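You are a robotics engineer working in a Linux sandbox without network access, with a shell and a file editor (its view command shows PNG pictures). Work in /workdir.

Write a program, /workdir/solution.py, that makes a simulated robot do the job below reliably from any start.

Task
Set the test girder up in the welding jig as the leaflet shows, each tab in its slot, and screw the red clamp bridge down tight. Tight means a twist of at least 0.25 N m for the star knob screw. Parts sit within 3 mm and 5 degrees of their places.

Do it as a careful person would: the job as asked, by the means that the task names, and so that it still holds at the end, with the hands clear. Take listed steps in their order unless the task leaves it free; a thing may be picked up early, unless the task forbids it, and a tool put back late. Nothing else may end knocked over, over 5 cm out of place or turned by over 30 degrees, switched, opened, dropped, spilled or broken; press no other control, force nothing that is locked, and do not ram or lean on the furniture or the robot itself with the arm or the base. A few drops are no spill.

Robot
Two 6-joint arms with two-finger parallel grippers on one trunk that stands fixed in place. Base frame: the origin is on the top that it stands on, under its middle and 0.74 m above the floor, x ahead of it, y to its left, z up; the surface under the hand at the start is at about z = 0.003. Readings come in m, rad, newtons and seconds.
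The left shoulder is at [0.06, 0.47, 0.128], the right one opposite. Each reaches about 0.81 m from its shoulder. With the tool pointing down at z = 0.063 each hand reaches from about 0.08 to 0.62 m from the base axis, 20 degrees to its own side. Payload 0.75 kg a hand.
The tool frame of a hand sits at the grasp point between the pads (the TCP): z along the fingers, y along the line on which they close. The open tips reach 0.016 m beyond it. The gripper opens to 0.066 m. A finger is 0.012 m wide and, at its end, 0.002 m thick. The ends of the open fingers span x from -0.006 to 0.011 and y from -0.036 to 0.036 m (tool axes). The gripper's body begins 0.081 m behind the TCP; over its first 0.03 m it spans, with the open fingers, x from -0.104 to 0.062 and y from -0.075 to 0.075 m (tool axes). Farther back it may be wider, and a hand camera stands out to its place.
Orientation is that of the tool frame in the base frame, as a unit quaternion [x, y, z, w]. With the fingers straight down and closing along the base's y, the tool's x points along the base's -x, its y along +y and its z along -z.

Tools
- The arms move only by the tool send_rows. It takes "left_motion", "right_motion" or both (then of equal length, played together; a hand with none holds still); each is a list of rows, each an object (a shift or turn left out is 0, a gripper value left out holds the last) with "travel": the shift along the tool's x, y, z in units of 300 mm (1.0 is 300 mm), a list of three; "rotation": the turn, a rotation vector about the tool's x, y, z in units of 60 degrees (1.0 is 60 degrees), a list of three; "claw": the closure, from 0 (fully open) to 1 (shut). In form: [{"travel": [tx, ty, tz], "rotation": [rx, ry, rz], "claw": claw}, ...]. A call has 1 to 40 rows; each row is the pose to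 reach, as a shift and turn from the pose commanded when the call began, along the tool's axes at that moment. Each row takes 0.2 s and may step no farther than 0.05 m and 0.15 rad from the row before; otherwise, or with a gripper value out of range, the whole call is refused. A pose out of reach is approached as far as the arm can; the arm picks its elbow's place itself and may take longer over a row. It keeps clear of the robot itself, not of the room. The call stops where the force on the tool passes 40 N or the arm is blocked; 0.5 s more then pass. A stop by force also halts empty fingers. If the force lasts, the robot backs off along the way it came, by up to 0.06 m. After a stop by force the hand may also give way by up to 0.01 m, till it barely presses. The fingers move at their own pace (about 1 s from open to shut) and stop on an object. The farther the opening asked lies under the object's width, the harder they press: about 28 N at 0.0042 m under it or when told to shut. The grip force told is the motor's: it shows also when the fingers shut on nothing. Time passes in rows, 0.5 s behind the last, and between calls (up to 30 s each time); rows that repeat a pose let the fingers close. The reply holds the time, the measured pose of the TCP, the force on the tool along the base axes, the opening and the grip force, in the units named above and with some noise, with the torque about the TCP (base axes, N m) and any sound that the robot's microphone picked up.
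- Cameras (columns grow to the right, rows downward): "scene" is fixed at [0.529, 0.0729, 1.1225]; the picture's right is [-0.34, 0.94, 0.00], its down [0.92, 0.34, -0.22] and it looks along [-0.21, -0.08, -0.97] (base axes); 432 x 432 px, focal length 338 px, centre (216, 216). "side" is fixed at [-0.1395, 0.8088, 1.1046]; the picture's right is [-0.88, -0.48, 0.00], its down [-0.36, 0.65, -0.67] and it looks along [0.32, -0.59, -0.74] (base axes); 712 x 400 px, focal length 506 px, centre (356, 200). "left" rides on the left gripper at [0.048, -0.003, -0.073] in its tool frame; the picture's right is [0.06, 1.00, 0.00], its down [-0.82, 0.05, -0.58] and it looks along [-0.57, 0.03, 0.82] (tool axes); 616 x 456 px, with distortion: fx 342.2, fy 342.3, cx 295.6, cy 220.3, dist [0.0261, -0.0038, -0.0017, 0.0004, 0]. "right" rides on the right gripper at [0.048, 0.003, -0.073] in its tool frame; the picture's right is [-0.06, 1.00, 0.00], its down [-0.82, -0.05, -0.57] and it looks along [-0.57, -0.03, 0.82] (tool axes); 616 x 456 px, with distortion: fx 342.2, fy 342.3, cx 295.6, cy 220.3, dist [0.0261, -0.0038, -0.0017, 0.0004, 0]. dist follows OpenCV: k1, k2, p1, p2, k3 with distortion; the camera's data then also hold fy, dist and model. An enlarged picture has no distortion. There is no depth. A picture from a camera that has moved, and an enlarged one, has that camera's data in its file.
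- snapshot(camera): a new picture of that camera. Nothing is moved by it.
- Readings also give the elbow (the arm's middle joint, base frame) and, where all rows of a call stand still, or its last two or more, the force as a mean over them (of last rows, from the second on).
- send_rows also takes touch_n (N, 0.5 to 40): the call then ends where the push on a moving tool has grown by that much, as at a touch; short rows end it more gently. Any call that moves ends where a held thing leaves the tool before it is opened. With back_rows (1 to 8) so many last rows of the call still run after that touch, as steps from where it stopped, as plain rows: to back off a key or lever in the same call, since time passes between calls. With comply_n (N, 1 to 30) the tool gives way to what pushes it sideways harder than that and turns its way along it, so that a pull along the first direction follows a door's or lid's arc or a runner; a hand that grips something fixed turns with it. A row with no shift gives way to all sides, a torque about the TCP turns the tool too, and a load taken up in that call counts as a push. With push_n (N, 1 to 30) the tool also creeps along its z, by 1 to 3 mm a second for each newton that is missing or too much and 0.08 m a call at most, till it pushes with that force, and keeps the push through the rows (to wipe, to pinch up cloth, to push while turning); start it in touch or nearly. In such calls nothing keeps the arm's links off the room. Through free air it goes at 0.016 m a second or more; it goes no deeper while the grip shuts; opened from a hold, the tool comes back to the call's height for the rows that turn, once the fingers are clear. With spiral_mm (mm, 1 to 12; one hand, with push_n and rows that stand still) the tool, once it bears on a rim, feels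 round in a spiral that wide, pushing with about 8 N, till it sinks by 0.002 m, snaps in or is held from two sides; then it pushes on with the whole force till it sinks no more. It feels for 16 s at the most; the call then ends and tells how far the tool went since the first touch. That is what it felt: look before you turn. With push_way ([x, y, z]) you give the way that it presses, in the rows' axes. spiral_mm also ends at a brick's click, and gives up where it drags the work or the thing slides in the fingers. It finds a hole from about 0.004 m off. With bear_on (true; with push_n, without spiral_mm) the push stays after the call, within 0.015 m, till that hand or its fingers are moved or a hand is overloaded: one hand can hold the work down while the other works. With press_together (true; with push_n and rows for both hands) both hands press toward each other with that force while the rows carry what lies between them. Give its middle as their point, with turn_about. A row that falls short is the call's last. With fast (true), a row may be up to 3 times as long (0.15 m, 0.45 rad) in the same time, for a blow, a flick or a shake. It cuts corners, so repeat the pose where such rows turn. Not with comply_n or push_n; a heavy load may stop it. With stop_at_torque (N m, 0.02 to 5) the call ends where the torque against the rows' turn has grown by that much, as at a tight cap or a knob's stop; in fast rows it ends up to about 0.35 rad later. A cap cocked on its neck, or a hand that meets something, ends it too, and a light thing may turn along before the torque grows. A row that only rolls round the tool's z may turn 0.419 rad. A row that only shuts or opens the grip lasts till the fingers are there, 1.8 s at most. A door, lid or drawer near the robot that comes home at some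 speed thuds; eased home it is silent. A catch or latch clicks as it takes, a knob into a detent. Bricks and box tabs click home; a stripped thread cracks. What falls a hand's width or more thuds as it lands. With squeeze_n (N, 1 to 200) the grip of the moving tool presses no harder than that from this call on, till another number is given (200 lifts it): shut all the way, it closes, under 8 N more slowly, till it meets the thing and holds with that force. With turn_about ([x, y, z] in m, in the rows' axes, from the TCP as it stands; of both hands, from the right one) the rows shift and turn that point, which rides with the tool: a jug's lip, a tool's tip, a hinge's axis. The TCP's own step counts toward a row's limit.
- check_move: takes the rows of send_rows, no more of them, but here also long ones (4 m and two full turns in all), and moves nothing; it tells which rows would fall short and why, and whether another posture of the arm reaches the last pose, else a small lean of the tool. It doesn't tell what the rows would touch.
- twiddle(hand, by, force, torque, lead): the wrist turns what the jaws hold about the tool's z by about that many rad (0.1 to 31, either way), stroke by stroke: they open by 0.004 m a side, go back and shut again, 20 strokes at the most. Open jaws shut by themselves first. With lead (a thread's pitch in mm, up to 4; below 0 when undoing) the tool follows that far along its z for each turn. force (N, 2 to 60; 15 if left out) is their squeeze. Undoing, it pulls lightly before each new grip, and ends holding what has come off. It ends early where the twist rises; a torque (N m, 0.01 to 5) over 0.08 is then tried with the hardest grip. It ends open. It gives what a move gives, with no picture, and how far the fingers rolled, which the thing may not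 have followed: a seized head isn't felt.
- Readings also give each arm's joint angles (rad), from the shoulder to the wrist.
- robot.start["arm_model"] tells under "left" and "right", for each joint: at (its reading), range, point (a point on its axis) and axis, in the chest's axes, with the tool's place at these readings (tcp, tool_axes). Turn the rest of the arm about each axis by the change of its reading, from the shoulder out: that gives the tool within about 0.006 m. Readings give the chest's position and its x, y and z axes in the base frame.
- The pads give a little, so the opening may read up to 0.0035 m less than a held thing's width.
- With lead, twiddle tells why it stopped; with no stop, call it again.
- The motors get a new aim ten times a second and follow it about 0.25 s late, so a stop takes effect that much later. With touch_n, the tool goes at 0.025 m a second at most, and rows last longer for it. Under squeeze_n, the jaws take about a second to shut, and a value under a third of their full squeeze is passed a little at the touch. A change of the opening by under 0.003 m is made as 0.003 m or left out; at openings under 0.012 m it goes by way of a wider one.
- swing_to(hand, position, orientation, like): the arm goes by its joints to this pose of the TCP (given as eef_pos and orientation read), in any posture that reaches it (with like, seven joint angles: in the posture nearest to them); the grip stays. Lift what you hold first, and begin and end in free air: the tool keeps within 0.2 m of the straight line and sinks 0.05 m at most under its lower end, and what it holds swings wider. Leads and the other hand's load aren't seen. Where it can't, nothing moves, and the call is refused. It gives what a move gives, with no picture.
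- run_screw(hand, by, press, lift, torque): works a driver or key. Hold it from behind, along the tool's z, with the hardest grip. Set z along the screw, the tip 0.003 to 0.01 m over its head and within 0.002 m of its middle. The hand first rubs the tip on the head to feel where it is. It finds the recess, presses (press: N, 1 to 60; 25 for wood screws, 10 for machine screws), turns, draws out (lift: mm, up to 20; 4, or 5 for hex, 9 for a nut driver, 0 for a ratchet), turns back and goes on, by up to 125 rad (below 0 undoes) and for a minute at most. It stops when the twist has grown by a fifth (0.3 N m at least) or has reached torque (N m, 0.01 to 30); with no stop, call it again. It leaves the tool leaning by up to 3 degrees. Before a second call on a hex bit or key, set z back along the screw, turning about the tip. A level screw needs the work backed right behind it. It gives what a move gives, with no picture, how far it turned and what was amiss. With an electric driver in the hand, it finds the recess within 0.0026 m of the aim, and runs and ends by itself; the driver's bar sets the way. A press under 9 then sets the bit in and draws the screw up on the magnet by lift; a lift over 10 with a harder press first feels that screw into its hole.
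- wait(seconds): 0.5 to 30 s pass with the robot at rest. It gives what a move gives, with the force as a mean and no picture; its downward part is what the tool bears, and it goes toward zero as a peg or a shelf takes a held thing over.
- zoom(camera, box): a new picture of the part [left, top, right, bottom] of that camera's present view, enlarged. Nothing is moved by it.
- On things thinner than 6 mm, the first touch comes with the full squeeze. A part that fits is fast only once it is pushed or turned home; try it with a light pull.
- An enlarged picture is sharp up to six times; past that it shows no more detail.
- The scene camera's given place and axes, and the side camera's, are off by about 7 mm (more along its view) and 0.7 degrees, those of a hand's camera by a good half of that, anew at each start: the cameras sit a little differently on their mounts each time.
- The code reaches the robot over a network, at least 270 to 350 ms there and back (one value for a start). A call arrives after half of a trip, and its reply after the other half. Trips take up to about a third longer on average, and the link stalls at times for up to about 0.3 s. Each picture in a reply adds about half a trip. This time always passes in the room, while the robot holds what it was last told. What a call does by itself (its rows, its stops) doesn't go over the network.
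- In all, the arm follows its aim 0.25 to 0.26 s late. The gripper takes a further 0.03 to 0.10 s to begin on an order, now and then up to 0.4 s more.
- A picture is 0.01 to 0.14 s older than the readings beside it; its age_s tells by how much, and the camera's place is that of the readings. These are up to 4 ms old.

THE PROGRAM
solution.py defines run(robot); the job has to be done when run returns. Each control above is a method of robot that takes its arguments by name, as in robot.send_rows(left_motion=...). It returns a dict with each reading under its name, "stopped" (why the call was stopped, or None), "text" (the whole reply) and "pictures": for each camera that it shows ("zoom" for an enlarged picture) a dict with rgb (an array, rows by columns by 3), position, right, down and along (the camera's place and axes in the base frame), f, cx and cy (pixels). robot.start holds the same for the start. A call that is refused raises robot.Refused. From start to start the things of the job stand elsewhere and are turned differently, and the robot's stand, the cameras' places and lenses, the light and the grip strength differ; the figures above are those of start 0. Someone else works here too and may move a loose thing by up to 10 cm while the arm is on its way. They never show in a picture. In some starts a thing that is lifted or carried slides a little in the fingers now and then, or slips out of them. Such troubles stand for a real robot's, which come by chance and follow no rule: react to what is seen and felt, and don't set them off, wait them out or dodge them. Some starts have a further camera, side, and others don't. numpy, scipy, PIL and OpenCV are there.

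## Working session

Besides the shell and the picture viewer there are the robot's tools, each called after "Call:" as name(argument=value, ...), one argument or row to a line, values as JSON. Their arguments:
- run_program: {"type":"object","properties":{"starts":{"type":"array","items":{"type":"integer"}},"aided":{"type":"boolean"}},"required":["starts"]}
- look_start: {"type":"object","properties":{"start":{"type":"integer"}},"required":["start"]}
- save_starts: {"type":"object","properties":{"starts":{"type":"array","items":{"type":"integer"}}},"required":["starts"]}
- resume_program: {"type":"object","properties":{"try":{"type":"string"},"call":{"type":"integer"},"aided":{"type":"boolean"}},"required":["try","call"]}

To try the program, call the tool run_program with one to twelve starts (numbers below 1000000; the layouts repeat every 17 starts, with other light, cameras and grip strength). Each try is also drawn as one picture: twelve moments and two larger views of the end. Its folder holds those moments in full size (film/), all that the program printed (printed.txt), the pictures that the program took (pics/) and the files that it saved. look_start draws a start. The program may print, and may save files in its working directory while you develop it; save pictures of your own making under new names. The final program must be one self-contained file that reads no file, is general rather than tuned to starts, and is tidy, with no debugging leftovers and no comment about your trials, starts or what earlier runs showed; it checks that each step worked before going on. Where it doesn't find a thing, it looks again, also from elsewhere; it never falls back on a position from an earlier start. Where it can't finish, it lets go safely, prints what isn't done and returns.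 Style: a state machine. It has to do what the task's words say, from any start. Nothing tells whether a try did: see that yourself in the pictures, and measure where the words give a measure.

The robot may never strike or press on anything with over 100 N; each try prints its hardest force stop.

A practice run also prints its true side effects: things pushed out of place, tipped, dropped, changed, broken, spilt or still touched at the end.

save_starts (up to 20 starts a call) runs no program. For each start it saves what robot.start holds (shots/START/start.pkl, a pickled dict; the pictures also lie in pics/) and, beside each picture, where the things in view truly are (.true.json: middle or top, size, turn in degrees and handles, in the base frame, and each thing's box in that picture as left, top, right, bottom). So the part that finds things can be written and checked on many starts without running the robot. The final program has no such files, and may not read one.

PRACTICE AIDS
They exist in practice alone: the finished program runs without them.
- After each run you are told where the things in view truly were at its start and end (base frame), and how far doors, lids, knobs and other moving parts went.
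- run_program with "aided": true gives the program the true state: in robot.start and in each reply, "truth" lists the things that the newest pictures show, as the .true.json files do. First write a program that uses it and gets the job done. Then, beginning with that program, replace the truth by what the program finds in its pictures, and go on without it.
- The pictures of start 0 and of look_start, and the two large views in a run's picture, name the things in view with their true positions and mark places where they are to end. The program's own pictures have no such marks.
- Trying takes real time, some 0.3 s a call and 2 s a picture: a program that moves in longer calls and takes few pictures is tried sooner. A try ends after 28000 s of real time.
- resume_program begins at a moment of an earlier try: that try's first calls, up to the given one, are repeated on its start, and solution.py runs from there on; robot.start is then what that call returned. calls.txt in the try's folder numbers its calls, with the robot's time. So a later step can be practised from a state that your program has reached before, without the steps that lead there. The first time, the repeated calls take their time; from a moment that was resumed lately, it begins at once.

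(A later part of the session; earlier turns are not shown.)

```bash
cd /workdir; cat src/a_geom.py src/e_arm.py
```

```text
import itertools
import math

import cv2
import numpy as np
from scipy.spatial import ConvexHull
from scipy.spatial.transform import Rotation

MM = 1e-3
DEG = math.pi / 180
X, Y, Z = np.eye(3)
HANDS = ("left", "right")


class Trouble(Exception):
    """A step did not work; the message says what was noticed."""


# ---------------------------------------------------------------- poses

def rot(vector):
    return cv2.Rodrigues(np.array(vector, float))[0]


def rotvec(matrix):
    return Rotation.from_matrix(matrix).as_rotvec()


def pose(place=(0, 0, 0), turn=None):
    out = np.eye(4)
    out[:3, 3] = place
    if turn is not None:
        out[:3, :3] = turn
    return out


def yawed(place, yaw):
    return pose(place, rot(Z * yaw))


def inv(t):
    return pose(-t[:3, :3].T @ t[:3, 3], t[:3, :3].T)


def apply(t, points):
    return np.asarray(points) @ t[:3, :3].T + t[:3, 3]


def shifted(t, shift):
    return pose(t[:3, 3] + shift, t[:3, :3])


def nudged(t, step, pivot=None):
    """The pose turned by step[3:] about the pivot (its origin by default) and shifted by step[:3]."""
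    pivot = t[:3, 3] if pivot is None else pivot
    turn = rot(step[3:])
    return pose(pivot + step[:3] + turn @ (t[:3, 3] - pivot), turn @ t[:3, :3])


def gap(a, b):
    """The step that nudges pose a to pose b."""
    return np.r_[b[:3, 3] - a[:3, 3], rotvec(b[:3, :3] @ a[:3, :3].T)]


def blend(a, b, share):
    return nudged(a, gap(a, b) * share)


def norm(v):
    return float(np.linalg.norm(v))


def unit(v):
    return np.asarray(v, float) / max(norm(v), 1e-12)


def units(v):
    return v / np.maximum(np.linalg.norm(v, axis=-1, keepdims=True), 1e-12)


def angle(a, b):
    return math.atan2(norm(np.cross(a, b)), float(np.dot(a, b)))


def turn_between(a, b):
    axis = np.cross(a, b)
    if norm(axis) < 1e-9 and np.dot(a, b) < 0:
        axis = np.cross(a, X if abs(unit(a)[0]) < 0.9 else Y)
    return rot(unit(axis) * angle(a, b))


def axes_from(y, z):
    z = unit(z)
    x = unit(np.cross(y, z))
    return np.column_stack([x, np.cross(z, x), z])


def wrap(a):
    return (a + math.pi) % (2 * math.pi) - math.pi


# ---------------------------------------------------------------- arm kinematics

class Chain:
    """The six joints of one arm: waist, shoulder, elbow, forearm roll, wrist pitch, wrist roll."""

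    def __init__(self, model, chest):
        live = [i for i, axis in enumerate(model["axis"]) if any(axis)]
        points = np.array(model["point"])[live] + chest
        self.live = live
        self.range = np.array(model["range"])[live]
        self.mirror = np.where([1, 0, 0, 1, 0, 1], np.sign(model["axis"][0][2]), 1.0)
        self.shoulder = points[1]
        upper = points[2] - points[1]
        self.upper = norm(upper)
        self.crook = angle(upper, Z) * np.sign(upper @ np.cross(model["axis"][1], Z)) - model["at"][1]
        self.fore = norm(points[4] - points[2])
        self.hand = norm(np.array(model["tcp"]) + chest - points[4])

    def joints(self, reading):
        return np.array(reading)[self.live] * self.mirror

    def frames(self, q):
        """The tool's pose, and a point and the axis of each joint."""
        waist = rot(Z * q[0])
        elbow = self.shoulder + waist @ rot(Y * (q[1] + self.crook)) @ Z * self.upper
        fore = waist @ rot(Y * (q[1] + q[2]))
        wrist = elbow + fore[:, 2] * self.fore
        rolled = fore @ rot(Z * q[3])
        tool = rolled @ rot(Y * q[4]) @ rot(Z * q[5])
        points = np.array([self.shoulder, self.shoulder, elbow, wrist, wrist, wrist])
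        axes = np.array([Z, waist[:, 1], waist[:, 1], fore[:, 2], rolled[:, 1], tool[:, 2]])
        return pose(wrist + tool[:, 2] * self.hand, tool), points, axes

    def forward(self, q):
        return self.frames(q)[0]

    def jacobian(self, q):
        tool, points, axes = self.frames(q)
        return np.vstack([np.cross(axes, tool[:3, 3] - points).T, axes.T])

    def inverse(self, tool, near=None):
        """The joints for a tool pose, elbow up and wrist as in `near`; None where it is out of reach."""
        arm = tool[:3, 3] - tool[:3, 2] * self.hand - self.shoulder
        out, reach = math.hypot(arm[0], arm[1]), norm(arm)
        bend = (reach ** 2 - self.upper ** 2 - self.fore ** 2) / (2 * self.upper * self.fore)
        if abs(bend) >= 1:
            return None
        bend = math.acos(bend)
        lean = math.atan2(out, arm[2]) - math.atan2(self.fore * math.sin(bend), self.upper + self.fore * math.cos(bend))
        waist = math.atan2(arm[1], arm[0])
        w = (rot(Z * waist) @ rot(Y * (lean + bend))).T @ tool[:3, :3]
        pitch = math.atan2(math.hypot(w[0, 2], w[1, 2]), w[2, 2])
        roll, spin = math.atan2(w[1, 2], w[0, 2]), math.atan2(w[2, 1], -w[2, 0])
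        arm_joints = [waist, lean - self.crook, bend + self.crook]
        plain = np.array(arm_joints + [roll, pitch, spin])
        flipped = np.array(arm_joints + [wrap(roll + math.pi), -pitch, wrap(spin + math.pi)])
        if near is None or norm(plain - near) <= norm(flipped - near):
            return plain
        return flipped


def read_pose(reply, hand):
    return pose(reply[hand + "_eef_pos"], Rotation.from_quat(reply[hand + "_orientation"]).as_matrix())
from d_vision import *  # dev

# ---------------------------------------------------------------- one arm

OPEN = 66 * MM
PINCH = np.array([4, 0, 12]) * MM
WAIST_INWARD, WAIST_OUTWARD = 1.345, 1.13
# Standard deviations of what is unknown: joint offsets, sag, the base's shift and tilt, the camera's mount.
FAULTS = np.r_[np.array([3, 3, 3, 3, 3, 6, 0.2, 0.2, 0.4, 0.4]) * DEG, np.array([20, 20, 4]) * MM, 0.6 * DEG,
               0.6 * DEG, np.full(3, 3 * MM), np.full(3, 0.4 * DEG)]
# How far the command leads a joint that comes to rest going down, and going up.
FRICTION = np.array([(-2, -34, -8, -4, -6, -4), (2, 7, 8, 4, 6, 4)]) * 1e-3


class Arm:
    """Moves one arm, and learns where its camera and fingers truly are for given joint readings."""

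    def __init__(self, robot, hand):
        self.robot, self.hand = robot, hand
        self.chain = Chain(robot.start["arm_model"][hand], np.array(robot.start["chest position"]))
        self.side = np.sign(self.chain.shoulder[1])
        self.foot = Body(ARM_BASE, pose(self.chain.shoulder * (1, 1, 0)))
        self.limits = self.chain.range.copy()
        self.limits[0] = sorted((-self.side * WAIST_INWARD, self.side * WAIST_OUTWARD))
        self.limits[4, 0] = 0.12
        self.limits[2, 0] = self.chain.crook + 0.15
        self.sightings, self.load, self.hold = [], None, None
        self.read(robot.start)
        self.command, self.lead, self.heading = self.q, FRICTION.copy(), np.ones(6, int)
        self.lens = View(robot.start["pictures"][hand])
        self.mount = inv(read_pose(robot.start, hand)) @ self.lens.given
        self.eye, self.eye_cov = self.mount, spread(3, 0.3)
        self.believe(np.zeros(len(FAULTS)), np.diag(FAULTS ** 2))
        outward = rot(Z * self.side * 62 * DEG)
        self.rest = self.chain.inverse(pose(self.foot.place + outward @ (0.3, 0, 0.25), outward @ rot(Y * math.pi)))

    def read(self, reply):
        self.q = self.chain.inverse(read_pose(reply, self.hand), self.chain.joints(reply[self.hand + "_joint angles"]))
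        if self.q is None:
            self.q = self.chain.joints(reply[self.hand + "_joint angles"])
        self.width = reply[self.hand + "_gripper_width"]
        if self.load:
            self.load.pose = self.tool() @ self.hold

    # -- the learnt model

    def believe(self, faults, cov):
        self.faults, self.cov = faults, cov
        self.base = nudged(np.eye(4), np.r_[faults[10:15], 0], self.chain.shoulder)
        self.bracket = nudged(self.mount, faults[15:])

    def weights(self, q):
        """The rough torque of gravity on the four middle joints."""
        upper, fore = self.chain.upper * math.sin(q[1] + self.chain.crook), self.chain.fore * math.sin(q[1] + q[2])
        c, s, roll, pitch = math.cos(q[1] + q[2]), math.sin(q[1] + q[2]), q[3], q[4]
        hand = 0.81 * (c * math.cos(roll) * math.sin(pitch) + s * math.cos(pitch))
        return np.array([20 * upper + 12.5 * fore + hand, 12.5 * fore + hand,
                         -0.81 * s * math.sin(roll) * math.sin(pitch),
                         0.81 * (c * math.sin(pitch) + s * math.cos(roll) * math.cos(pitch))])

    def offsets(self, q):
        return self.faults[:6] + np.r_[0, self.faults[6:10] * self.weights(q), 0]

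    def camera(self, q):
        return self.base @ self.chain.forward(q + self.offsets(q)) @ self.bracket

    def tool(self, q=None):
        return self.camera(self.q if q is None else q) @ inv(self.eye)

    def slopes(self, q):
        """How the camera's pose changes with each of the faults."""
        flange, points, axes = self.chain.frames(q + self.offsets(q))
        flange, points, axes = self.base @ flange, apply(self.base, points), axes @ self.base[:3, :3].T
        eye = apply(flange, self.bracket[:3, 3])
        joints = np.vstack([np.cross(axes, eye - points).T, axes.T])
        tilts = np.vstack([np.cross([X, Y], eye - self.chain.shoulder).T, np.eye(3)[:, :2]])
        return np.hstack([joints, joints[:, 1:5] * self.weights(q), np.eye(6)[:, :3], tilts,
                          np.kron(np.eye(2), flange[:3, :3])])

    def doubt(self, q):
        """The covariance of the camera's pose."""
        slopes = self.slopes(q)
        return slopes @ self.cov @ slopes.T + (spread(1.5, 0.4) if self.load else spread(0.6, 0.15))

    def trim(self, view):
        """Make the model agree, hereabouts, with a view whose pose has been found from a fixture."""
        self.base = view.pose @ inv(self.camera(view.q)) @ self.base

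    def untrim(self):
        self.believe(self.faults, self.cov)

    def learn(self, view, cov):
        """Take in a view whose pose has been found from a fixture."""
        self.untrim()
        self.sightings.append((view.q, view.pose, np.linalg.inv(cov + spread(0.25, 0.06))))
        for _ in range(3 if len(self.sightings) < 6 else 1):
            firmness, pull = np.diag(FAULTS ** -2), -self.faults / FAULTS ** 2
            for q, seen, weight in self.sightings:
                slopes, miss = self.slopes(q), gap(self.camera(q), seen)
                weight = weight / max(1.0, miss @ weight @ miss / 40) if len(self.sightings) > 5 else weight
                firmness = firmness + slopes.T @ weight @ slopes
                pull = pull + slopes.T @ weight @ miss
            cov = np.linalg.inv(firmness)
            self.believe(self.faults + cov @ pull, cov)

    def learn_fingers(self, view):
        """Find from their outline where the fingers lie before the camera."""
        view.blind = []
        tool = view.pose @ inv(self.eye)
        turn = np.kron(np.eye(2), tool[:3, :3])
        fit = align([view], self.fingers(tool, self.width), [], view.eye, turn @ self.eye_cov @ turn.T)
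        if fit.support > 0.4:
            self.eye = inv(fit.moved(tool)) @ view.pose
            self.eye_cov = turn.T @ fit.cov @ turn + spread(0.2, 0.03)
        return fit.support > 0.4

    def solve(self, tool, margin=0.06, exact=True):
        """The joint readings that bring the true tool to a pose, or None."""
        q = self.chain.inverse(inv(self.base) @ tool @ self.eye @ inv(self.bracket))
        if q is None:
            return None
        q = q - (self.offsets(q - self.faults[:6]) if exact else self.faults[:6])
        q[5] = wrap(q[5])
        return q if self.margin(q) >= margin else None

    def margin(self, q):
        return float(min((q - self.limits[:, 0]).min(), (self.limits[:, 1] - q).min()))

    def joints_for(self, tool):
        q = self.solve(tool, 0.0)
        if q is None:
            raise Trouble(f"a pose is out of the {self.hand} arm's reach")
        return q

    # -- its bodies

    @staticmethod
    def fingers(tool, width):
        return [Body(shape, tool @ pose(Y * side * width / 2)) for side, shape in FINGERS.items()]

    def links(self, q):
        """The tool's pose, and the palm, the forearm and the upper arm."""
        flange, points, axes = self.chain.frames(q + self.offsets(q))
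        tool = self.base @ flange @ self.bracket @ inv(self.eye)
        limbs = [Body(shape, self.base @ pose(points[i], axes_from(axes[1], points[i + 1] - points[i])))
                 for shape, i in ((FOREARM, 2), (UPPER_ARM, 1))]
        return tool, [Body(PALM, tool)] + limbs

    def bodies(self, q=None, width=None):
        tool, links = self.links(self.q if q is None else q)
        return self.fingers(tool, self.width if width is None else width) + links

    # -- its camera

    def look(self, target=None, size=0.1):
        """A view of the hand's camera; with a target, enlarged to about that size round it."""
        self.lens.pose = self.camera(self.q)
        frame = np.array([self.lens.width, self.lens.height])
        share = 1 if target is None else max(0.2, size * self.lens.focal[1] / norm(target - self.lens.eye) / frame[1])
        if share > 0.85:
            picture = self.robot.snapshot(camera=self.hand)["pictures"][self.hand]
        else:
            corner = np.clip(self.lens.project(target) - frame * share / 2, 0, frame * (1 - share))
            box = [int(v) for v in np.r_[corner, corner + frame * share]]
            picture = self.robot.zoom(camera=self.hand, box=box)["pictures"]["zoom"]
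        view = View(picture)
        q = self.chain.inverse(view.given @ inv(self.mount), self.q)
        view.q = self.q if q is None else q
        view.pose = self.camera(view.q)
        view.blind = self.fingers(view.pose @ inv(self.eye), self.width)
        return view

    # -- its moves

    def send(self, commands, claw=None, **options):
        """Play rows that lead through commanded joint angles; returns why they were cut short, if they were."""
        reply = None
        for first in range(0, len(commands), 40):
            back = inv(self.chain.forward(self.command))
            steps = [back @ self.chain.forward(q) for q in commands[first:first + 40]]
            rows = [{"travel": (step[:3, 3] / 0.3).tolist(), "rotation": (rotvec(step[:3, :3]) / (60 * DEG)).tolist(),
                     **({} if claw is None else {"claw": claw})} for step in steps]
            reply = self.robot.send_rows(**{self.hand + "_motion": rows}, **options)
            self.command = commands[first + len(rows) - 1]
            self.read(reply)
            cut = reply["stopped"] or ("out of reach" in reply["text"] and "out of reach")
            if cut or "push_n" in options:
                self.rebase()
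                return cut or None
        return None

    def rebase(self):
        """Take up the command again after the robot has changed it by itself."""
        self.command = self.q + self.lead.mean(0)

    def follow(self, waypoints, stride=0.04, free=True):
        """Go through joint waypoints, with each command ahead of its joint by that joint's friction."""
        before, commands = self.heading.copy(), [self.command]
        here, turned, last = self.q, self.q, np.zeros(6)
        for q in waypoints:
            heading = np.where(np.abs(q - here) > 7e-4, q > here, self.heading).astype(int)
            turned = np.where(heading != self.heading, here, turned)
            self.heading = heading
            if last.any() and unit(last) @ unit(q - here) < 0.8:
                commands.append(commands[-1])
            for share in (0.15, 1):
                commands += self.between(commands[-1], here + (q - here) * share + self.lead[heading, range(6)], stride)
            here, last = q, q - here
        cut = self.send(commands[1:] + commands[-1:])
        if cut:
            raise Trouble(f"the {self.hand} arm stopped: {cut}")
        if free:
            self.learn_friction(before, (self.q - turned) * (2 * self.heading - 1) > 1e-3)

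    def learn_friction(self, before, moved):
        ahead, behind = (self.heading, range(6)), (1 - self.heading, range(6))
        surprise = (self.command - self.q - self.lead[ahead]) * np.where(moved, 1, 0.7)
        self.lead[ahead] += surprise
        self.lead[behind] += surprise * np.where(self.heading == before, 1, 0.5)
        band = np.clip(self.lead[1] - self.lead[0], 0.3 * np.ptp(FRICTION, axis=0), 2 * np.ptp(FRICTION, axis=0))
        self.lead[behind] = self.lead[ahead] + band * (1 - 2 * self.heading)

    def between(self, a, b, stride):
        count = 1
        while True:
            steps = [a + (b - a) * k / count for k in range(count + 1)]
            poses = [self.chain.forward(q) for q in steps]
            worst = max(max(norm(g[:3]) / stride, norm(g[3:]) / 0.13) for g in map(gap, poses, poses[1:]))
            if worst <= 1:
                return steps[1:]
            count = max(count + 1, int(count * worst))

    def line(self, *tools):
        """Joint waypoints along straight lines from where the tool is through the given poses."""
        out, here = [], self.tool()
        for tool in tools:
            step = gap(here, tool)
            count = int(max(norm(step[:3]) / 0.03, norm(step[3:]) / 0.15)) + 1
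            out += [self.joints_for(blend(here, tool, k / count)) for k in range(1, count + 1)]
            here = tool
        if np.abs(np.diff([self.q] + out, axis=0)).max() > 1.2:
            raise Trouble(f"the {self.hand} wrist would have to turn over")
        return out

    def miss(self, tool, way, points):
        """How far points that ride with the tool are from where that pose would have them: across a way, and along."""
        miss = apply(self.tool(), points) - apply(tool, points)
        return np.linalg.norm(np.cross(miss, way), axis=1).max(), float((miss @ way).mean())

    def poise(self, tool, way, points, within, back=6 * MM):
        """Come to a pose exactly, with every joint last moving as it will on the way ahead."""
        q = self.joints_for(tool)
        behind = self.joints_for(shifted(tool, -way * back)) - q
        behind = np.sign(behind + 1e-4) * np.maximum(np.abs(behind), 3e-3)
        for _ in range(4):
            self.follow([q + behind, q], 0.008)
            across, along = self.miss(tool, way, points)
            if across < within and abs(along) < 1.5 * MM:
                break

    def spread_fingers(self, width):
        self.send([self.command], claw=float(np.clip(1 - width / OPEN, 0, 1)))
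```

```bash
cd /workdir; cat src/b_shape.py src/c_models.py
```

```text
from a_geom import *  # dev

# ---------------------------------------------------------------- shapes

PLAIN, YELLOW, GREEN, RED, BLACK, WOOD = range(6)


class Shape:
    """Convex solids, which hide and collide, and sampled edges, which are matched to pictures.

    Sizes are given in millimetres and kept in metres.
    """

    def __init__(self, paint=PLAIN, pitch=2.5):
        self.paint, self.pitch = paint, pitch
        self.solids, self.corners, self.samples, self.flanks, self.filling = [], [], [], [], []

    def solid(self, corners, paint=None):
        corners = np.array(corners, float) * MM
        if paint is None:
            self.filling += [corners.mean(0) + (corner - corners.mean(0)) * k for corner in corners for k in (0.4, 0.7)]
        planes = np.unique(ConvexHull(corners).equations.round(7), axis=0)
        self.solids.append(planes)
        self.corners.append(corners)

    def add(self, points, tangent, face_a, face_b, inward, paint, weight):
        paint = self.paint if paint is None else paint
        parts = np.broadcast_arrays(np.array(points) * MM, tangent, face_a, face_b, inward)
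        self.samples.append(np.hstack([*parts, np.tile([paint, weight], (len(points), 1))]))

    def edge(self, a, b, face_a, face_b, inward=None, paint=None, weight=1.0):
        a, b = np.array(a, float), np.array(b, float)
        count = max(2, round(norm(b - a) / self.pitch))
        share = (np.arange(count) + 0.5) / count
        inward = -unit(np.add(face_a, face_b)) if inward is None else inward
        self.add(a + share[:, None] * (b - a), unit(b - a), face_a, face_b, inward, paint, weight)

    def prism(self, outline, axis, low, high, paint=None, weight=1.0):
        """The edges of an anticlockwise outline drawn out along an axis."""
        u, v, w = np.roll(np.eye(3), -axis - 1, axis=0)
        ring = [p[0] * u + p[1] * v for p in outline]
        faces = [unit(np.cross(b - a, w)) for a, b in zip(ring, ring[1:] + ring[:1])]
        for i, a in enumerate(ring):
            b = ring[(i + 1) % len(ring)]
            for level, cap in ((low, -w), (high, w)):
                self.edge(a + level * w, b + level * w, faces[i], cap, None, paint, weight)
            self.edge(a + low * w, a + high * w, faces[i], faces[i - 1], None, paint, weight)

    def box(self, xs, ys, zs, paint=None, weight=1.0):
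        self.solid([(x, y, z) for x in xs for y in ys for z in zs])
        if weight:
            self.prism([(xs[0], ys[0]), (xs[1], ys[0]), (xs[1], ys[1]), (xs[0], ys[1])], 2, *zs, paint, weight)

    def slot(self, x, y, z, width, length, face=Z):
        ring = np.array([(x + i * width / 2, y + j * length / 2, z) for i, j in ((-1, -1), (1, -1), (1, 1), (-1, 1))])
        for a, b in zip(ring, np.roll(ring, -1, axis=0)):
            self.edge(a, b, face, face, unit(np.cross(Z, b - a)), PLAIN)

    def round(self, radius):
        count = max(12, round(2 * math.pi * radius / self.pitch))
        t = np.arange(count) * 2 * math.pi / count
        return np.column_stack([np.cos(t), np.sin(t), 0 * t])

    def mark(self, centre, radius, paint=PLAIN, inside=True, face=Z, weight=1.0):
        """A circle on a flat face, with the paint inside or outside it."""
        out = self.round(radius)
        self.add(centre + out * radius, np.cross(Z, out), face, face, -out if inside else out, paint, weight)

    def lathe(self, profile, at=(0, 0), paint=None, weight=1.0):
        """A convex turned piece from (radius, z) pairs that run upward."""
        base = np.array([at[0], at[1], 0.0])
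        t = np.arange(12) * math.pi / 6
        self.solid([base + (r * math.cos(a), r * math.sin(a), z) for r, z in profile for a in t], paint)
        if not weight:
            return
        slopes = [(0, -1)] + [unit((b[1] - a[1], a[0] - b[0])) for a, b in zip(profile, profile[1:])] + [(0, 1)]
        for (radius, z), below, above in zip(profile, slopes, slopes[1:]):
            out = self.round(radius)
            a, b = out * below[0] + Z * below[1], out * above[0] + Z * above[1]
            self.add(base + out * radius + Z * z, np.cross(Z, out), a, b, -units(a + b), paint, weight)
        for (r0, z0), (r1, z1) in zip(profile, profile[1:]):
            if r0 == r1:
                self.flanks.append((base * MM, r0 * MM, z0 * MM, z1 * MM, self.paint if paint is None else paint, weight))

    def done(self, grain=5):
        """Finish the shape; `cloud` covers its solids with points about a grain apart."""
        cloud = []
        for corners in self.corners:
            for a, b, c in corners[ConvexHull(corners).simplices]:
                n = int(max(norm(b - a), norm(c - b), norm(a - c)) / (grain * MM)) + 1
                i, j = np.tril_indices(n + 1)
                cloud.append(a + np.outer(i - j, b - a) / n + np.outer(j, c - a) / n)
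        cloud = np.vstack(cloud)
        thinned = cloud[np.unique(np.rint(cloud / (grain * MM)), axis=0, return_index=True)[1]]
        self.cloud = np.vstack([thinned] + self.corners)
        self.samples = np.vstack(self.samples) if self.samples else np.zeros((0, 17))
        self.planes = np.vstack(self.solids)
        self.starts = np.cumsum([0] + [len(s) for s in self.solids[:-1]])
        self.hull = np.vstack(self.corners)
        self.middle = (self.hull.min(0) + self.hull.max(0)) / 2
        self.half = np.ptp(self.hull, axis=0) / 2
        self.radius = np.linalg.norm(self.hull - self.middle, axis=1).max()
        return self

    def outline(self, eye):
        """Edge samples facing an eye given in the shape's frame: point, tangent, inward, paint, weight."""
        s = self.samples
        ray = units(eye - s[:, :3])
        a, b = (ray * s[:, 6:9]).sum(1), (ray * s[:, 9:12]).sum(1)
        marking = (s[:, 6:9] * s[:, 9:12]).sum(1) > 0.999
        crease = (a > 0) & (b > 0) & ~marking
        keep = np.where(marking, a > 0.2, np.where(crease, np.minimum(a, b) > 0.15, np.maximum(a, b) > 0))
        rows = [np.column_stack([s[:, :6], s[:, 12:15], np.where(crease, PLAIN, s[:, 15]),
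                                 s[:, 16] * np.where(crease, 0.05 if self.paint == BLACK else 0.6, 1.0)])[keep]]
        for base, radius, low, high, paint, weight in self.flanks:
            toward = (eye - base) * (1, 1, 0)
            if norm(toward) < radius * 1.2:
                continue
            count = max(2, round((high - low) / MM / self.pitch))
            levels = low + (np.arange(count) + 0.5) / count * (high - low)
            for side in (-1, 1):
                out = rot(Z * side * math.acos(radius / norm(toward))) @ unit(toward)
                rows.append(np.column_stack([base + out * radius + levels[:, None] * Z,
                                             np.tile(np.r_[Z, -out, paint, weight], (count, 1))]))
        return np.vstack(rows)

    def hides(self, eye, points, grown=-0.25 * MM):
        """Which of the points lie behind a solid, seen from the eye (both in the shape's frame)."""
        start = self.planes[:, :3] @ eye + self.planes[:, 3] - grown
        slope = (points - eye) @ self.planes[:, :3].T
        t = -start / np.where(np.abs(slope) < 1e-12, 1e-12, slope)
        enter = np.maximum.reduceat(np.where(slope < 0, t, -np.inf), self.starts, axis=1)
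        leave = np.minimum.reduceat(np.where(slope >= 0, t, np.inf), self.starts, axis=1)
        return (np.maximum(enter, 0) < np.minimum(leave, 1)).any(1)

    def distance(self, points, most):
        """About how far the nearest of the points is from a solid, up to `most`; below zero inside."""
        points = points[(np.abs(points - self.middle) < self.half + most).all(1)]
        if not len(points):
            return most
        beyond = points @ self.planes[:, :3].T + self.planes[:, 3]
        return min(most, float(np.maximum.reduceat(beyond, self.starts, axis=1).min()))


class Body:
    """A shape at a pose in the base frame."""

    def __init__(self, shape, at, name=""):
        self.shape, self.pose, self.name = shape, at, name

    @property
    def place(self):
        return self.pose[:3, 3]

    @property
    def middle(self):
        return apply(self.pose, self.shape.middle)

    def hides(self, eye, points, grown=-0.25 * MM):
        rays = units(points - eye)
        away = self.middle - eye
        near = np.linalg.norm(np.cross(rays, away), axis=1) < self.shape.radius + abs(grown)
        out = np.zeros(len(points), bool)
        if near.any():
            back = inv(self.pose)
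            out[near] = self.shape.hides(apply(back, eye), apply(back, points[near]), grown)
        return out

    @property
    def bottom(self):
        return float((self.shape.hull @ self.pose[2, :3]).min() + self.pose[2, 3])

    def distance(self, other, most):
        """About how far the two bodies are apart, up to `most`."""
        if norm(self.middle - other.middle) > self.shape.radius + other.shape.radius + most:
            return most
        across = inv(self.pose) @ other.pose
        if (np.abs(apply(across, other.shape.middle) - self.shape.middle)
                > self.shape.half + np.abs(across[:3, :3]) @ other.shape.half + most).any():
            return most
        small, large = sorted((self, other), key=lambda body: body.shape.radius)
        across = inv(large.pose) @ small.pose
        most = large.shape.distance(apply(across, small.shape.cloud), most)
        return small.shape.distance(apply(inv(across), large.shape.cloud), most)


def room(movers, obstacles, most):
    """The least distance of some bodies from the obstacles and from the table, up to `most`."""
    places = np.array([body.middle for body in obstacles]).reshape(-1, 3)
    sizes = np.array([body.shape.radius for body in obstacles])
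    for mover in movers:
        most = min(most, mover.bottom)
        for i in np.flatnonzero(np.linalg.norm(places - mover.middle, axis=1) < sizes + mover.shape.radius + most):
            most = mover.distance(obstacles[i], most)
    return most
from b_shape import *  # dev

# ---------------------------------------------------------------- the fixtures and the robot

JIG_TOP = 30 * MM
DISC_HOLES = [(0, 125), (50, 75), (-50, 75), (50, -75), (-50, -75), (0, -125)]
STUD_HOLE = (50, -125)
INSERTS = [(50, 0), (-50, 0)]
JIG_HOLES = [(x, y) for x in (-50, 0, 50) for y in range(-125, 126, 50)]
BLOCK_HOLES = [(x, y, 26) for x in (-151.7, -76.7) for y in (0, -75, -150)] + [(0, 0, 46)]
SCREW_HOLES = [(0, -75, 46), (0, -150, 46)]


def at(x=0, y=0, z=0, turn=None):
    """A pose from a place in millimetres."""
    return pose(np.array([x, y, z], float) * MM, turn)


def jig_shape():
    s = Shape()
    s.box((-85, 85), (-160, 160), (-30, 0), weight=0)
    s.box((-30, 30), (-178, 178), (-30, -20), weight=0)
    s.slot(0, 0, 0, 170, 320)
    for hole in JIG_HOLES:
        paint = YELLOW if hole in DISC_HOLES else GREEN if hole == STUD_HOLE else PLAIN
        if paint:
            s.mark((*hole, 0.2), 13.05, paint)
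            s.mark((*hole, 0.2), 8.1, paint, False)
        else:
            s.mark((*hole, 0), 7.85, weight=0.5)
    for hole in INSERTS:
        s.mark((*hole, 0.2), 9.05, YELLOW)
        s.mark((*hole, 0.2), 5, YELLOW, False)
    return s.done(8)


def rack_shape():
    s = Shape(PLAIN, 4)
    s.box((-36.5, 265.5), (-135.7, 135.7), (0, 4.5), WOOD, 1.5)
    for side in (-1, 1):
        s.box((-31, 120), sorted((side * 64.5, side * 76)), (4.5, 20), weight=0.3)
        s.box(sorted((159 + side * 3, 159 + side * 8.8)), (-91.6, 91.6), (4.5, 14.2), weight=0.3)
        for y in range(-113, 113, 45):
            wider = 0.5 * (y < -50)
            s.box((212.3, 239.7), sorted((y + side * (3 + wider), y + side * (8.7 + wider))), (4.5, 20), weight=0.3)
        for x in (-23.5, 135.3):
            s.mark((x, side * 123.3, 5.5), 6.2, WOOD, False, weight=2)
    return s.done(8)


def block_shape():
    s = Shape(WOOD, 4)
    s.box((-185.5, -37.8), (-186.7, 36.7), (0, 26))
    s.box((-37.8, 32), (-186.7, 36.7), (0, 46))
    for hole in BLOCK_HOLES[:-1]:
        s.mark(hole, 8.3, weight=2)
    for hole in SCREW_HOLES:
        s.mark(hole, 5.2, weight=2)
    for y in (24.7, -174.6):
        s.mark((-113.7, y, 26.5), 6.3, WOOD, False)
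    return s.done(8)


def leaflet_shape():
    """The tent card with its darkest pictures; the origin is the middle of its front foot."""
    s = Shape(PLAIN, 6)
    up = unit((150, 0, 261))
    face = np.cross(up, Y)
    s.solid([up * h + Y * y for h in (0, 301) for y in (-210, 210)] + [(205, y, 0) for y in (-210, 210)])
    for corners, paint, weight in ((((-210, 0), (-210, 301), (210, 301), (210, 0)), PLAIN, 0.7),
                                   (((-188, 12), (-188, 78), (-65, 78), (-65, 12)), BLACK, 3),
                                   (((124, 202), (108, 227), (176, 249), (196, 224)), BLACK, 2),
                                   (((-12, 12), (-32, 38), (62, 66), (85, 39)), BLACK, 1)):
        ring = [Y * y + up * h for y, h in corners]
        for a, b in zip(ring, ring[1:] + ring[:1]):
            s.edge(a, b, face, face, unit(np.cross(face, b - a)), paint, weight)
    return s.done(25)


def boxes(*spans, grain=15):
    s = Shape()
    for span in spans:
        s.box(*span, weight=0)
    return s.done(grain)


def columns(*profiles):
    s = Shape()
    for profile in profiles:
        s.lathe(profile, weight=0)
    return s.done(20)


def finger_shape(side):
    """One finger, with the origin on its pad."""
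    s = Shape(BLACK, 1.5)
    flip, face = np.array([1, side, 1]), unit((1, 0, -1))
    for a, b, inward in (((-0.96, -0.09, 15.82), (7, -0.05, 15.82), (0, 0, -1)),
                         ((-0.96, -0.09, 15.82), (-17.89, 4.68, -30), (1, 1, 0)),
                         ((8.92, 1.64, 15.82), (15.09, 15.04, -15), (-1, -1, 0))):
        s.edge(a * flip, b * flip, face, face, inward * flip)
    cuts = [((-1, 8.9), (0, 1.7), 15.8), ((-12.4, 15.1), (3.1, 15), -15), ((-24, 22), (5, 36), -81)]
    for pair in zip(cuts, cuts[1:]):
        s.solid([(x, side * y, z) for xs, ys, z in pair for x in xs for y in ys])
    return s.done(4)


JIG, RACK, BLOCK, LEAFLET = jig_shape(), rack_shape(), block_shape(), leaflet_shape()
FINGERS = {side: finger_shape(side) for side in (-1, 1)}
PALM = boxes(((-30, 62), (-75, 75), (-111, -81)), ((-104, -30), (-35, 35), (-140, -81)),
             ((34, 66), (-22, 22), (-100, -74)), ((-45, 45), (-42, 42), (-225, -111)), grain=12)
FOREARM = boxes(((-30, 30), (-35, 35), (100, 300)), ((-42, 42), (-52, 52), (-40, 100)))
UPPER_ARM = boxes(((-65, 35), (-55, 55), (0, 330)))
ARM_BASE = columns([(108, 0), (108, 22)], [(72, 22), (72, 150)])
POLE = columns([(58, 0), (58, 60)], [(36, 60), (36, 650)])


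# ---------------------------------------------------------------- the parts

class Grip:
    """A way to hold a part: the tool's pose in the part's frame, the width between the pads and a cost."""

    def __init__(self, tool, width, cost):
        self.tool, self.width, self.cost = tool, width, cost


class Kind:
    """A sort of part.

    `twins` map it onto itself, `rests` are the ways it can lie on a level top (a tilt, and the turn after which
    it looks the same), `spot` is a point in its main colour and `toes` are its lowest corners.
    """

    def __init__(self, name, shape, spot, twins, rests):
        self.name, self.shape, self.spot = name, shape, np.array(spot) * MM
        self.twins, self.round, self.grips = twins, len(twins) > 8, []
        self.toes = shape.hull[shape.hull[:, 2] < shape.hull[:, 2].min() + 1e-5]
        self.rests = []
        for tilt, period in rests:
            place = -tilt @ self.spot
            place[2] = -(shape.hull @ tilt[2]).min()
            self.rests.append((pose(place, tilt), period * DEG))

    def hold(self, tips, closing, reaching, width, leans=(0,), cost=0.0, sunk=0.0):
        """Add grips with the fingertips down to the point `tips`, or `sunk` past it, leaning by so many degrees."""
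        for sign in (1,) if self.round else (1, -1):
            for lean in sorted({side * lean for lean in leans for side in (1, -1)}):
                turn = axes_from(np.multiply(closing, sign), reaching) @ rot(Y * lean * DEG)
                place = np.array(tips, float) - turn @ (4, 0, 15.8 - sunk)
                if not sunk:
                    place -= unit(reaching) * 5 * abs(math.sin(lean * DEG))
                self.grips.append(Grip(at(*place, turn), width * MM, cost + (lean / 50) ** 2))
        return self


ROUND = [yawed((0, 0, 0), k * 15 * DEG) for k in range(24)]
TWOFOLD = [np.eye(4), yawed((0, 0, 0), math.pi)]
UPRIGHT = np.eye(3)
LEANS = (0, 10, 20, 30, 40, 50, 60)


def reversible(height):
    """The twins of a plate that is the same upside down."""
    return TWOFOLD + [twin @ at(z=height, turn=rot(Y * math.pi)) for twin in TWOFOLD]


def tipped(axis, degrees):
    return rot(axis * degrees * DEG)


def disc_kind():
    s = Shape(YELLOW, 2)
    s.lathe([(20.6, 0), (21.4, 0.8), (21.4, 10.7), (18.4, 14)])
    s.lathe([(6, -20), (7.5, -18.5), (7.5, 0)], paint=PLAIN)
    s.mark((0, 0, 14), 5.85, YELLOW, False)
    rests = [(UPRIGHT, 0), (tipped(Y, 54), 360), (tipped(Y, 90), 360), (tipped(Y, 180), 0)]
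    kind = Kind("stop disc", s.done(), (0, 0, 7), ROUND, rests)
    kind.hold((0, 0, 2.2), Y, -Z, 42.8, LEANS)
    return kind.hold((0, 0, 6), Y, -Z, 42.8, (75, 90, 110, 130, 150, 180), 1, sunk=4)


def stud_kind():
    s = Shape(YELLOW, 2)
    s.lathe([(6, -20), (7.5, -18.5), (7.5, 0)])
    s.lathe([(13, 0), (13, 6)])
    s.lathe([(7.9, 6), (7.9, 26)])
    s.lathe([(11.9, 26), (11.9, 42), (9.9, 44)])
    s.mark((0, 0, 44), 7.85, GREEN)
    rests = [(UPRIGHT, 0), (tipped(Y, 92), 360), (tipped(Y, 180), 0)]
    kind = Kind("brass stud", s.done(), (0, 0, 34), ROUND, rests)
    return kind.hold((0, 0, 34), Y, -Z, 23.8, LEANS + (75, 90, 110, 130, 150, 180), sunk=5)


def flange_kind(name, slots):
    s = Shape()
    s.box((-28, 28), (-103, 103), (0, 6))
    for x, y, width, length in slots:
        s.slot(x, y, 6, width, length)
        s.slot(x, y, 0, width, length, -Z)
    kind = Kind(name, s.done(), (0, 0, 3), reversible(6), [(UPRIGHT, 180)])
    return kind.hold((0, 0, 0.7), X, -Z, 56, (0,)).hold((0, 0, 0.2), X, -Z, 56, LEANS[1:5])


def plate_shape(width, height, thick, tabs, tab, both_ends=False):
    """An upright plate across y, with the origin in the middle of the edge that it stands on."""
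    s = Shape(PLAIN, 2)
    s.box((-width / 2, width / 2), (-thick / 2, thick / 2), (0, height))
    for x in tabs:
        for span in [(-5.5, 0)] + [(height, height + 5.5)] * both_ends:
            s.box((x - tab / 2, x + tab / 2), (-thick / 2, thick / 2), span, weight=0.5)
    return s.done()


def web_kind():
    shape = plate_shape(185, 60, 5, (-45, 45), 20, True)
    kind = Kind("web", shape, (0, 0, 30), reversible(60), [(UPRIGHT, 180), (tipped(X, 90), 180)])
    kind.hold((0, 0, 42), Y, -Z, 5, LEANS[:5])
    return kind.hold((0, -2, 30), Z, Y, 60, (0,), 2)


def small_plate_kind(name, width, height, thick, tab):
    shape = plate_shape(width, height, thick, (0,), tab)
    kind = Kind(name, shape, (0, 0, height / 2), TWOFOLD, [(UPRIGHT, 180), (tipped(X, 90), 360)])
    for x in (0, -4, 4) if width < 40 else (0,):
        kind.hold((x, 0, height - 16), Y, -Z, thick, LEANS[:5], 0.3 * (width > 40) + 0.1 * bool(x))
    kind.hold((0, 0, height - 16), X, -Z, width, LEANS[:6], 0.5 * (width < 40))
    return kind.hold((0, thick / 2 - 0.5, height - 22), X, Y, width, (0, 30, 45), 2)


def bridge_kind():
    s = Shape(RED)
    s.box((-74, 74), (-12, 12), (72, 85))
    for side in (-1, 1):
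        s.box(sorted((side * 64, side * 74)), (-12, 12), (0, 72))
        s.box(sorted((side * 28.7, side * 41)), (-12, 12), (67, 72), weight=0.5)
        s.mark((side * 50, 0, 85), 5.5, RED, False)
        s.mark((side * 50, 0, 72), 5.5, RED, False, -Z)
    rests = [(UPRIGHT, 180), (tipped(X, 90), 360), (tipped(X, 180), 180)]
    kind = Kind("clamp bridge", s.done(), (0, 0, 78.5), TWOFOLD, rests)
    kind.hold((0, 0, 74.5), Y, -Z, 24, LEANS)
    kind.hold((0, 0, 78.5), Y, -Z, 24, (75, 180), 2, sunk=4)
    kind.hold((0, 0, 78.5), Z, Y, 13, (0, 20, 40), 2, sunk=8)
    kind.hold((20, 0, 74.5), Y, -Z, 24, LEANS, 2)
    return kind.hold((69, 0, 50), X, -Z, 10, (50, 60, 75, 90, 110, 135), 8, sunk=8)


def screw_kind():
    s = Shape(BLACK, 2)
    s.lathe([(3.8, -96), (4.75, -95), (4.75, 0)], paint=PLAIN, weight=0.8)
    s.lathe([(10, 0), (10, 12)])
    s.lathe([(18, 12), (19.5, 13.5), (19.5, 25.5), (17.5, 28)], weight=1.2)
    rests = [(tipped(Y, 82.4), 360), (tipped(Y, 180), 0)]
    kind = Kind("star knob screw", s.done(), (0, 0, 20), ROUND, rests)
    kind.hold((0, 0, 20), Y, -Z, 38, (0, 20, 30, 40, 50, 60, 70, 82), sunk=7)
    return kind.hold((0, 0, -20), Y, -Z, 9.5, (70, 82, 95, 110, 130), 2, sunk=4)


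WEB_SLOTS = [(0, side * 45, 5.5, 20.7) for side in (-1, 1)]
END_SLOTS = [(0, side * 96, 30.8, 6.6) for side in (-1, 1)]
STIFFENER_SLOTS = [(x, y, 12.6, 5.5) for x in (15.5, -15.5) for y in (-28, 28)]

DISC, STUD, WEB, BRIDGE, SCREW = disc_kind(), stud_kind(), web_kind(), bridge_kind(), screw_kind()
BOTTOM_FLANGE = flange_kind("bottom flange", WEB_SLOTS + END_SLOTS + STIFFENER_SLOTS)
TOP_FLANGE = flange_kind("top flange", WEB_SLOTS)
STIFFENER = small_plate_kind("stiffener", 24, 59, 5, 12)
END_PLATE = small_plate_kind("end plate", 56, 60, 6, 30)

ALONG = tipped(Z, 90)
RACK_PLACES = ([(BOTTOM_FLANGE, at(0, 0, 20)), (TOP_FLANGE, at(89.5, 0, 20)), (WEB, at(159, 0, 10, ALONG))]
               + [(END_PLATE if y < -50 else STIFFENER, at(226, y, 10)) for y in range(-113, 113, 45)])
```

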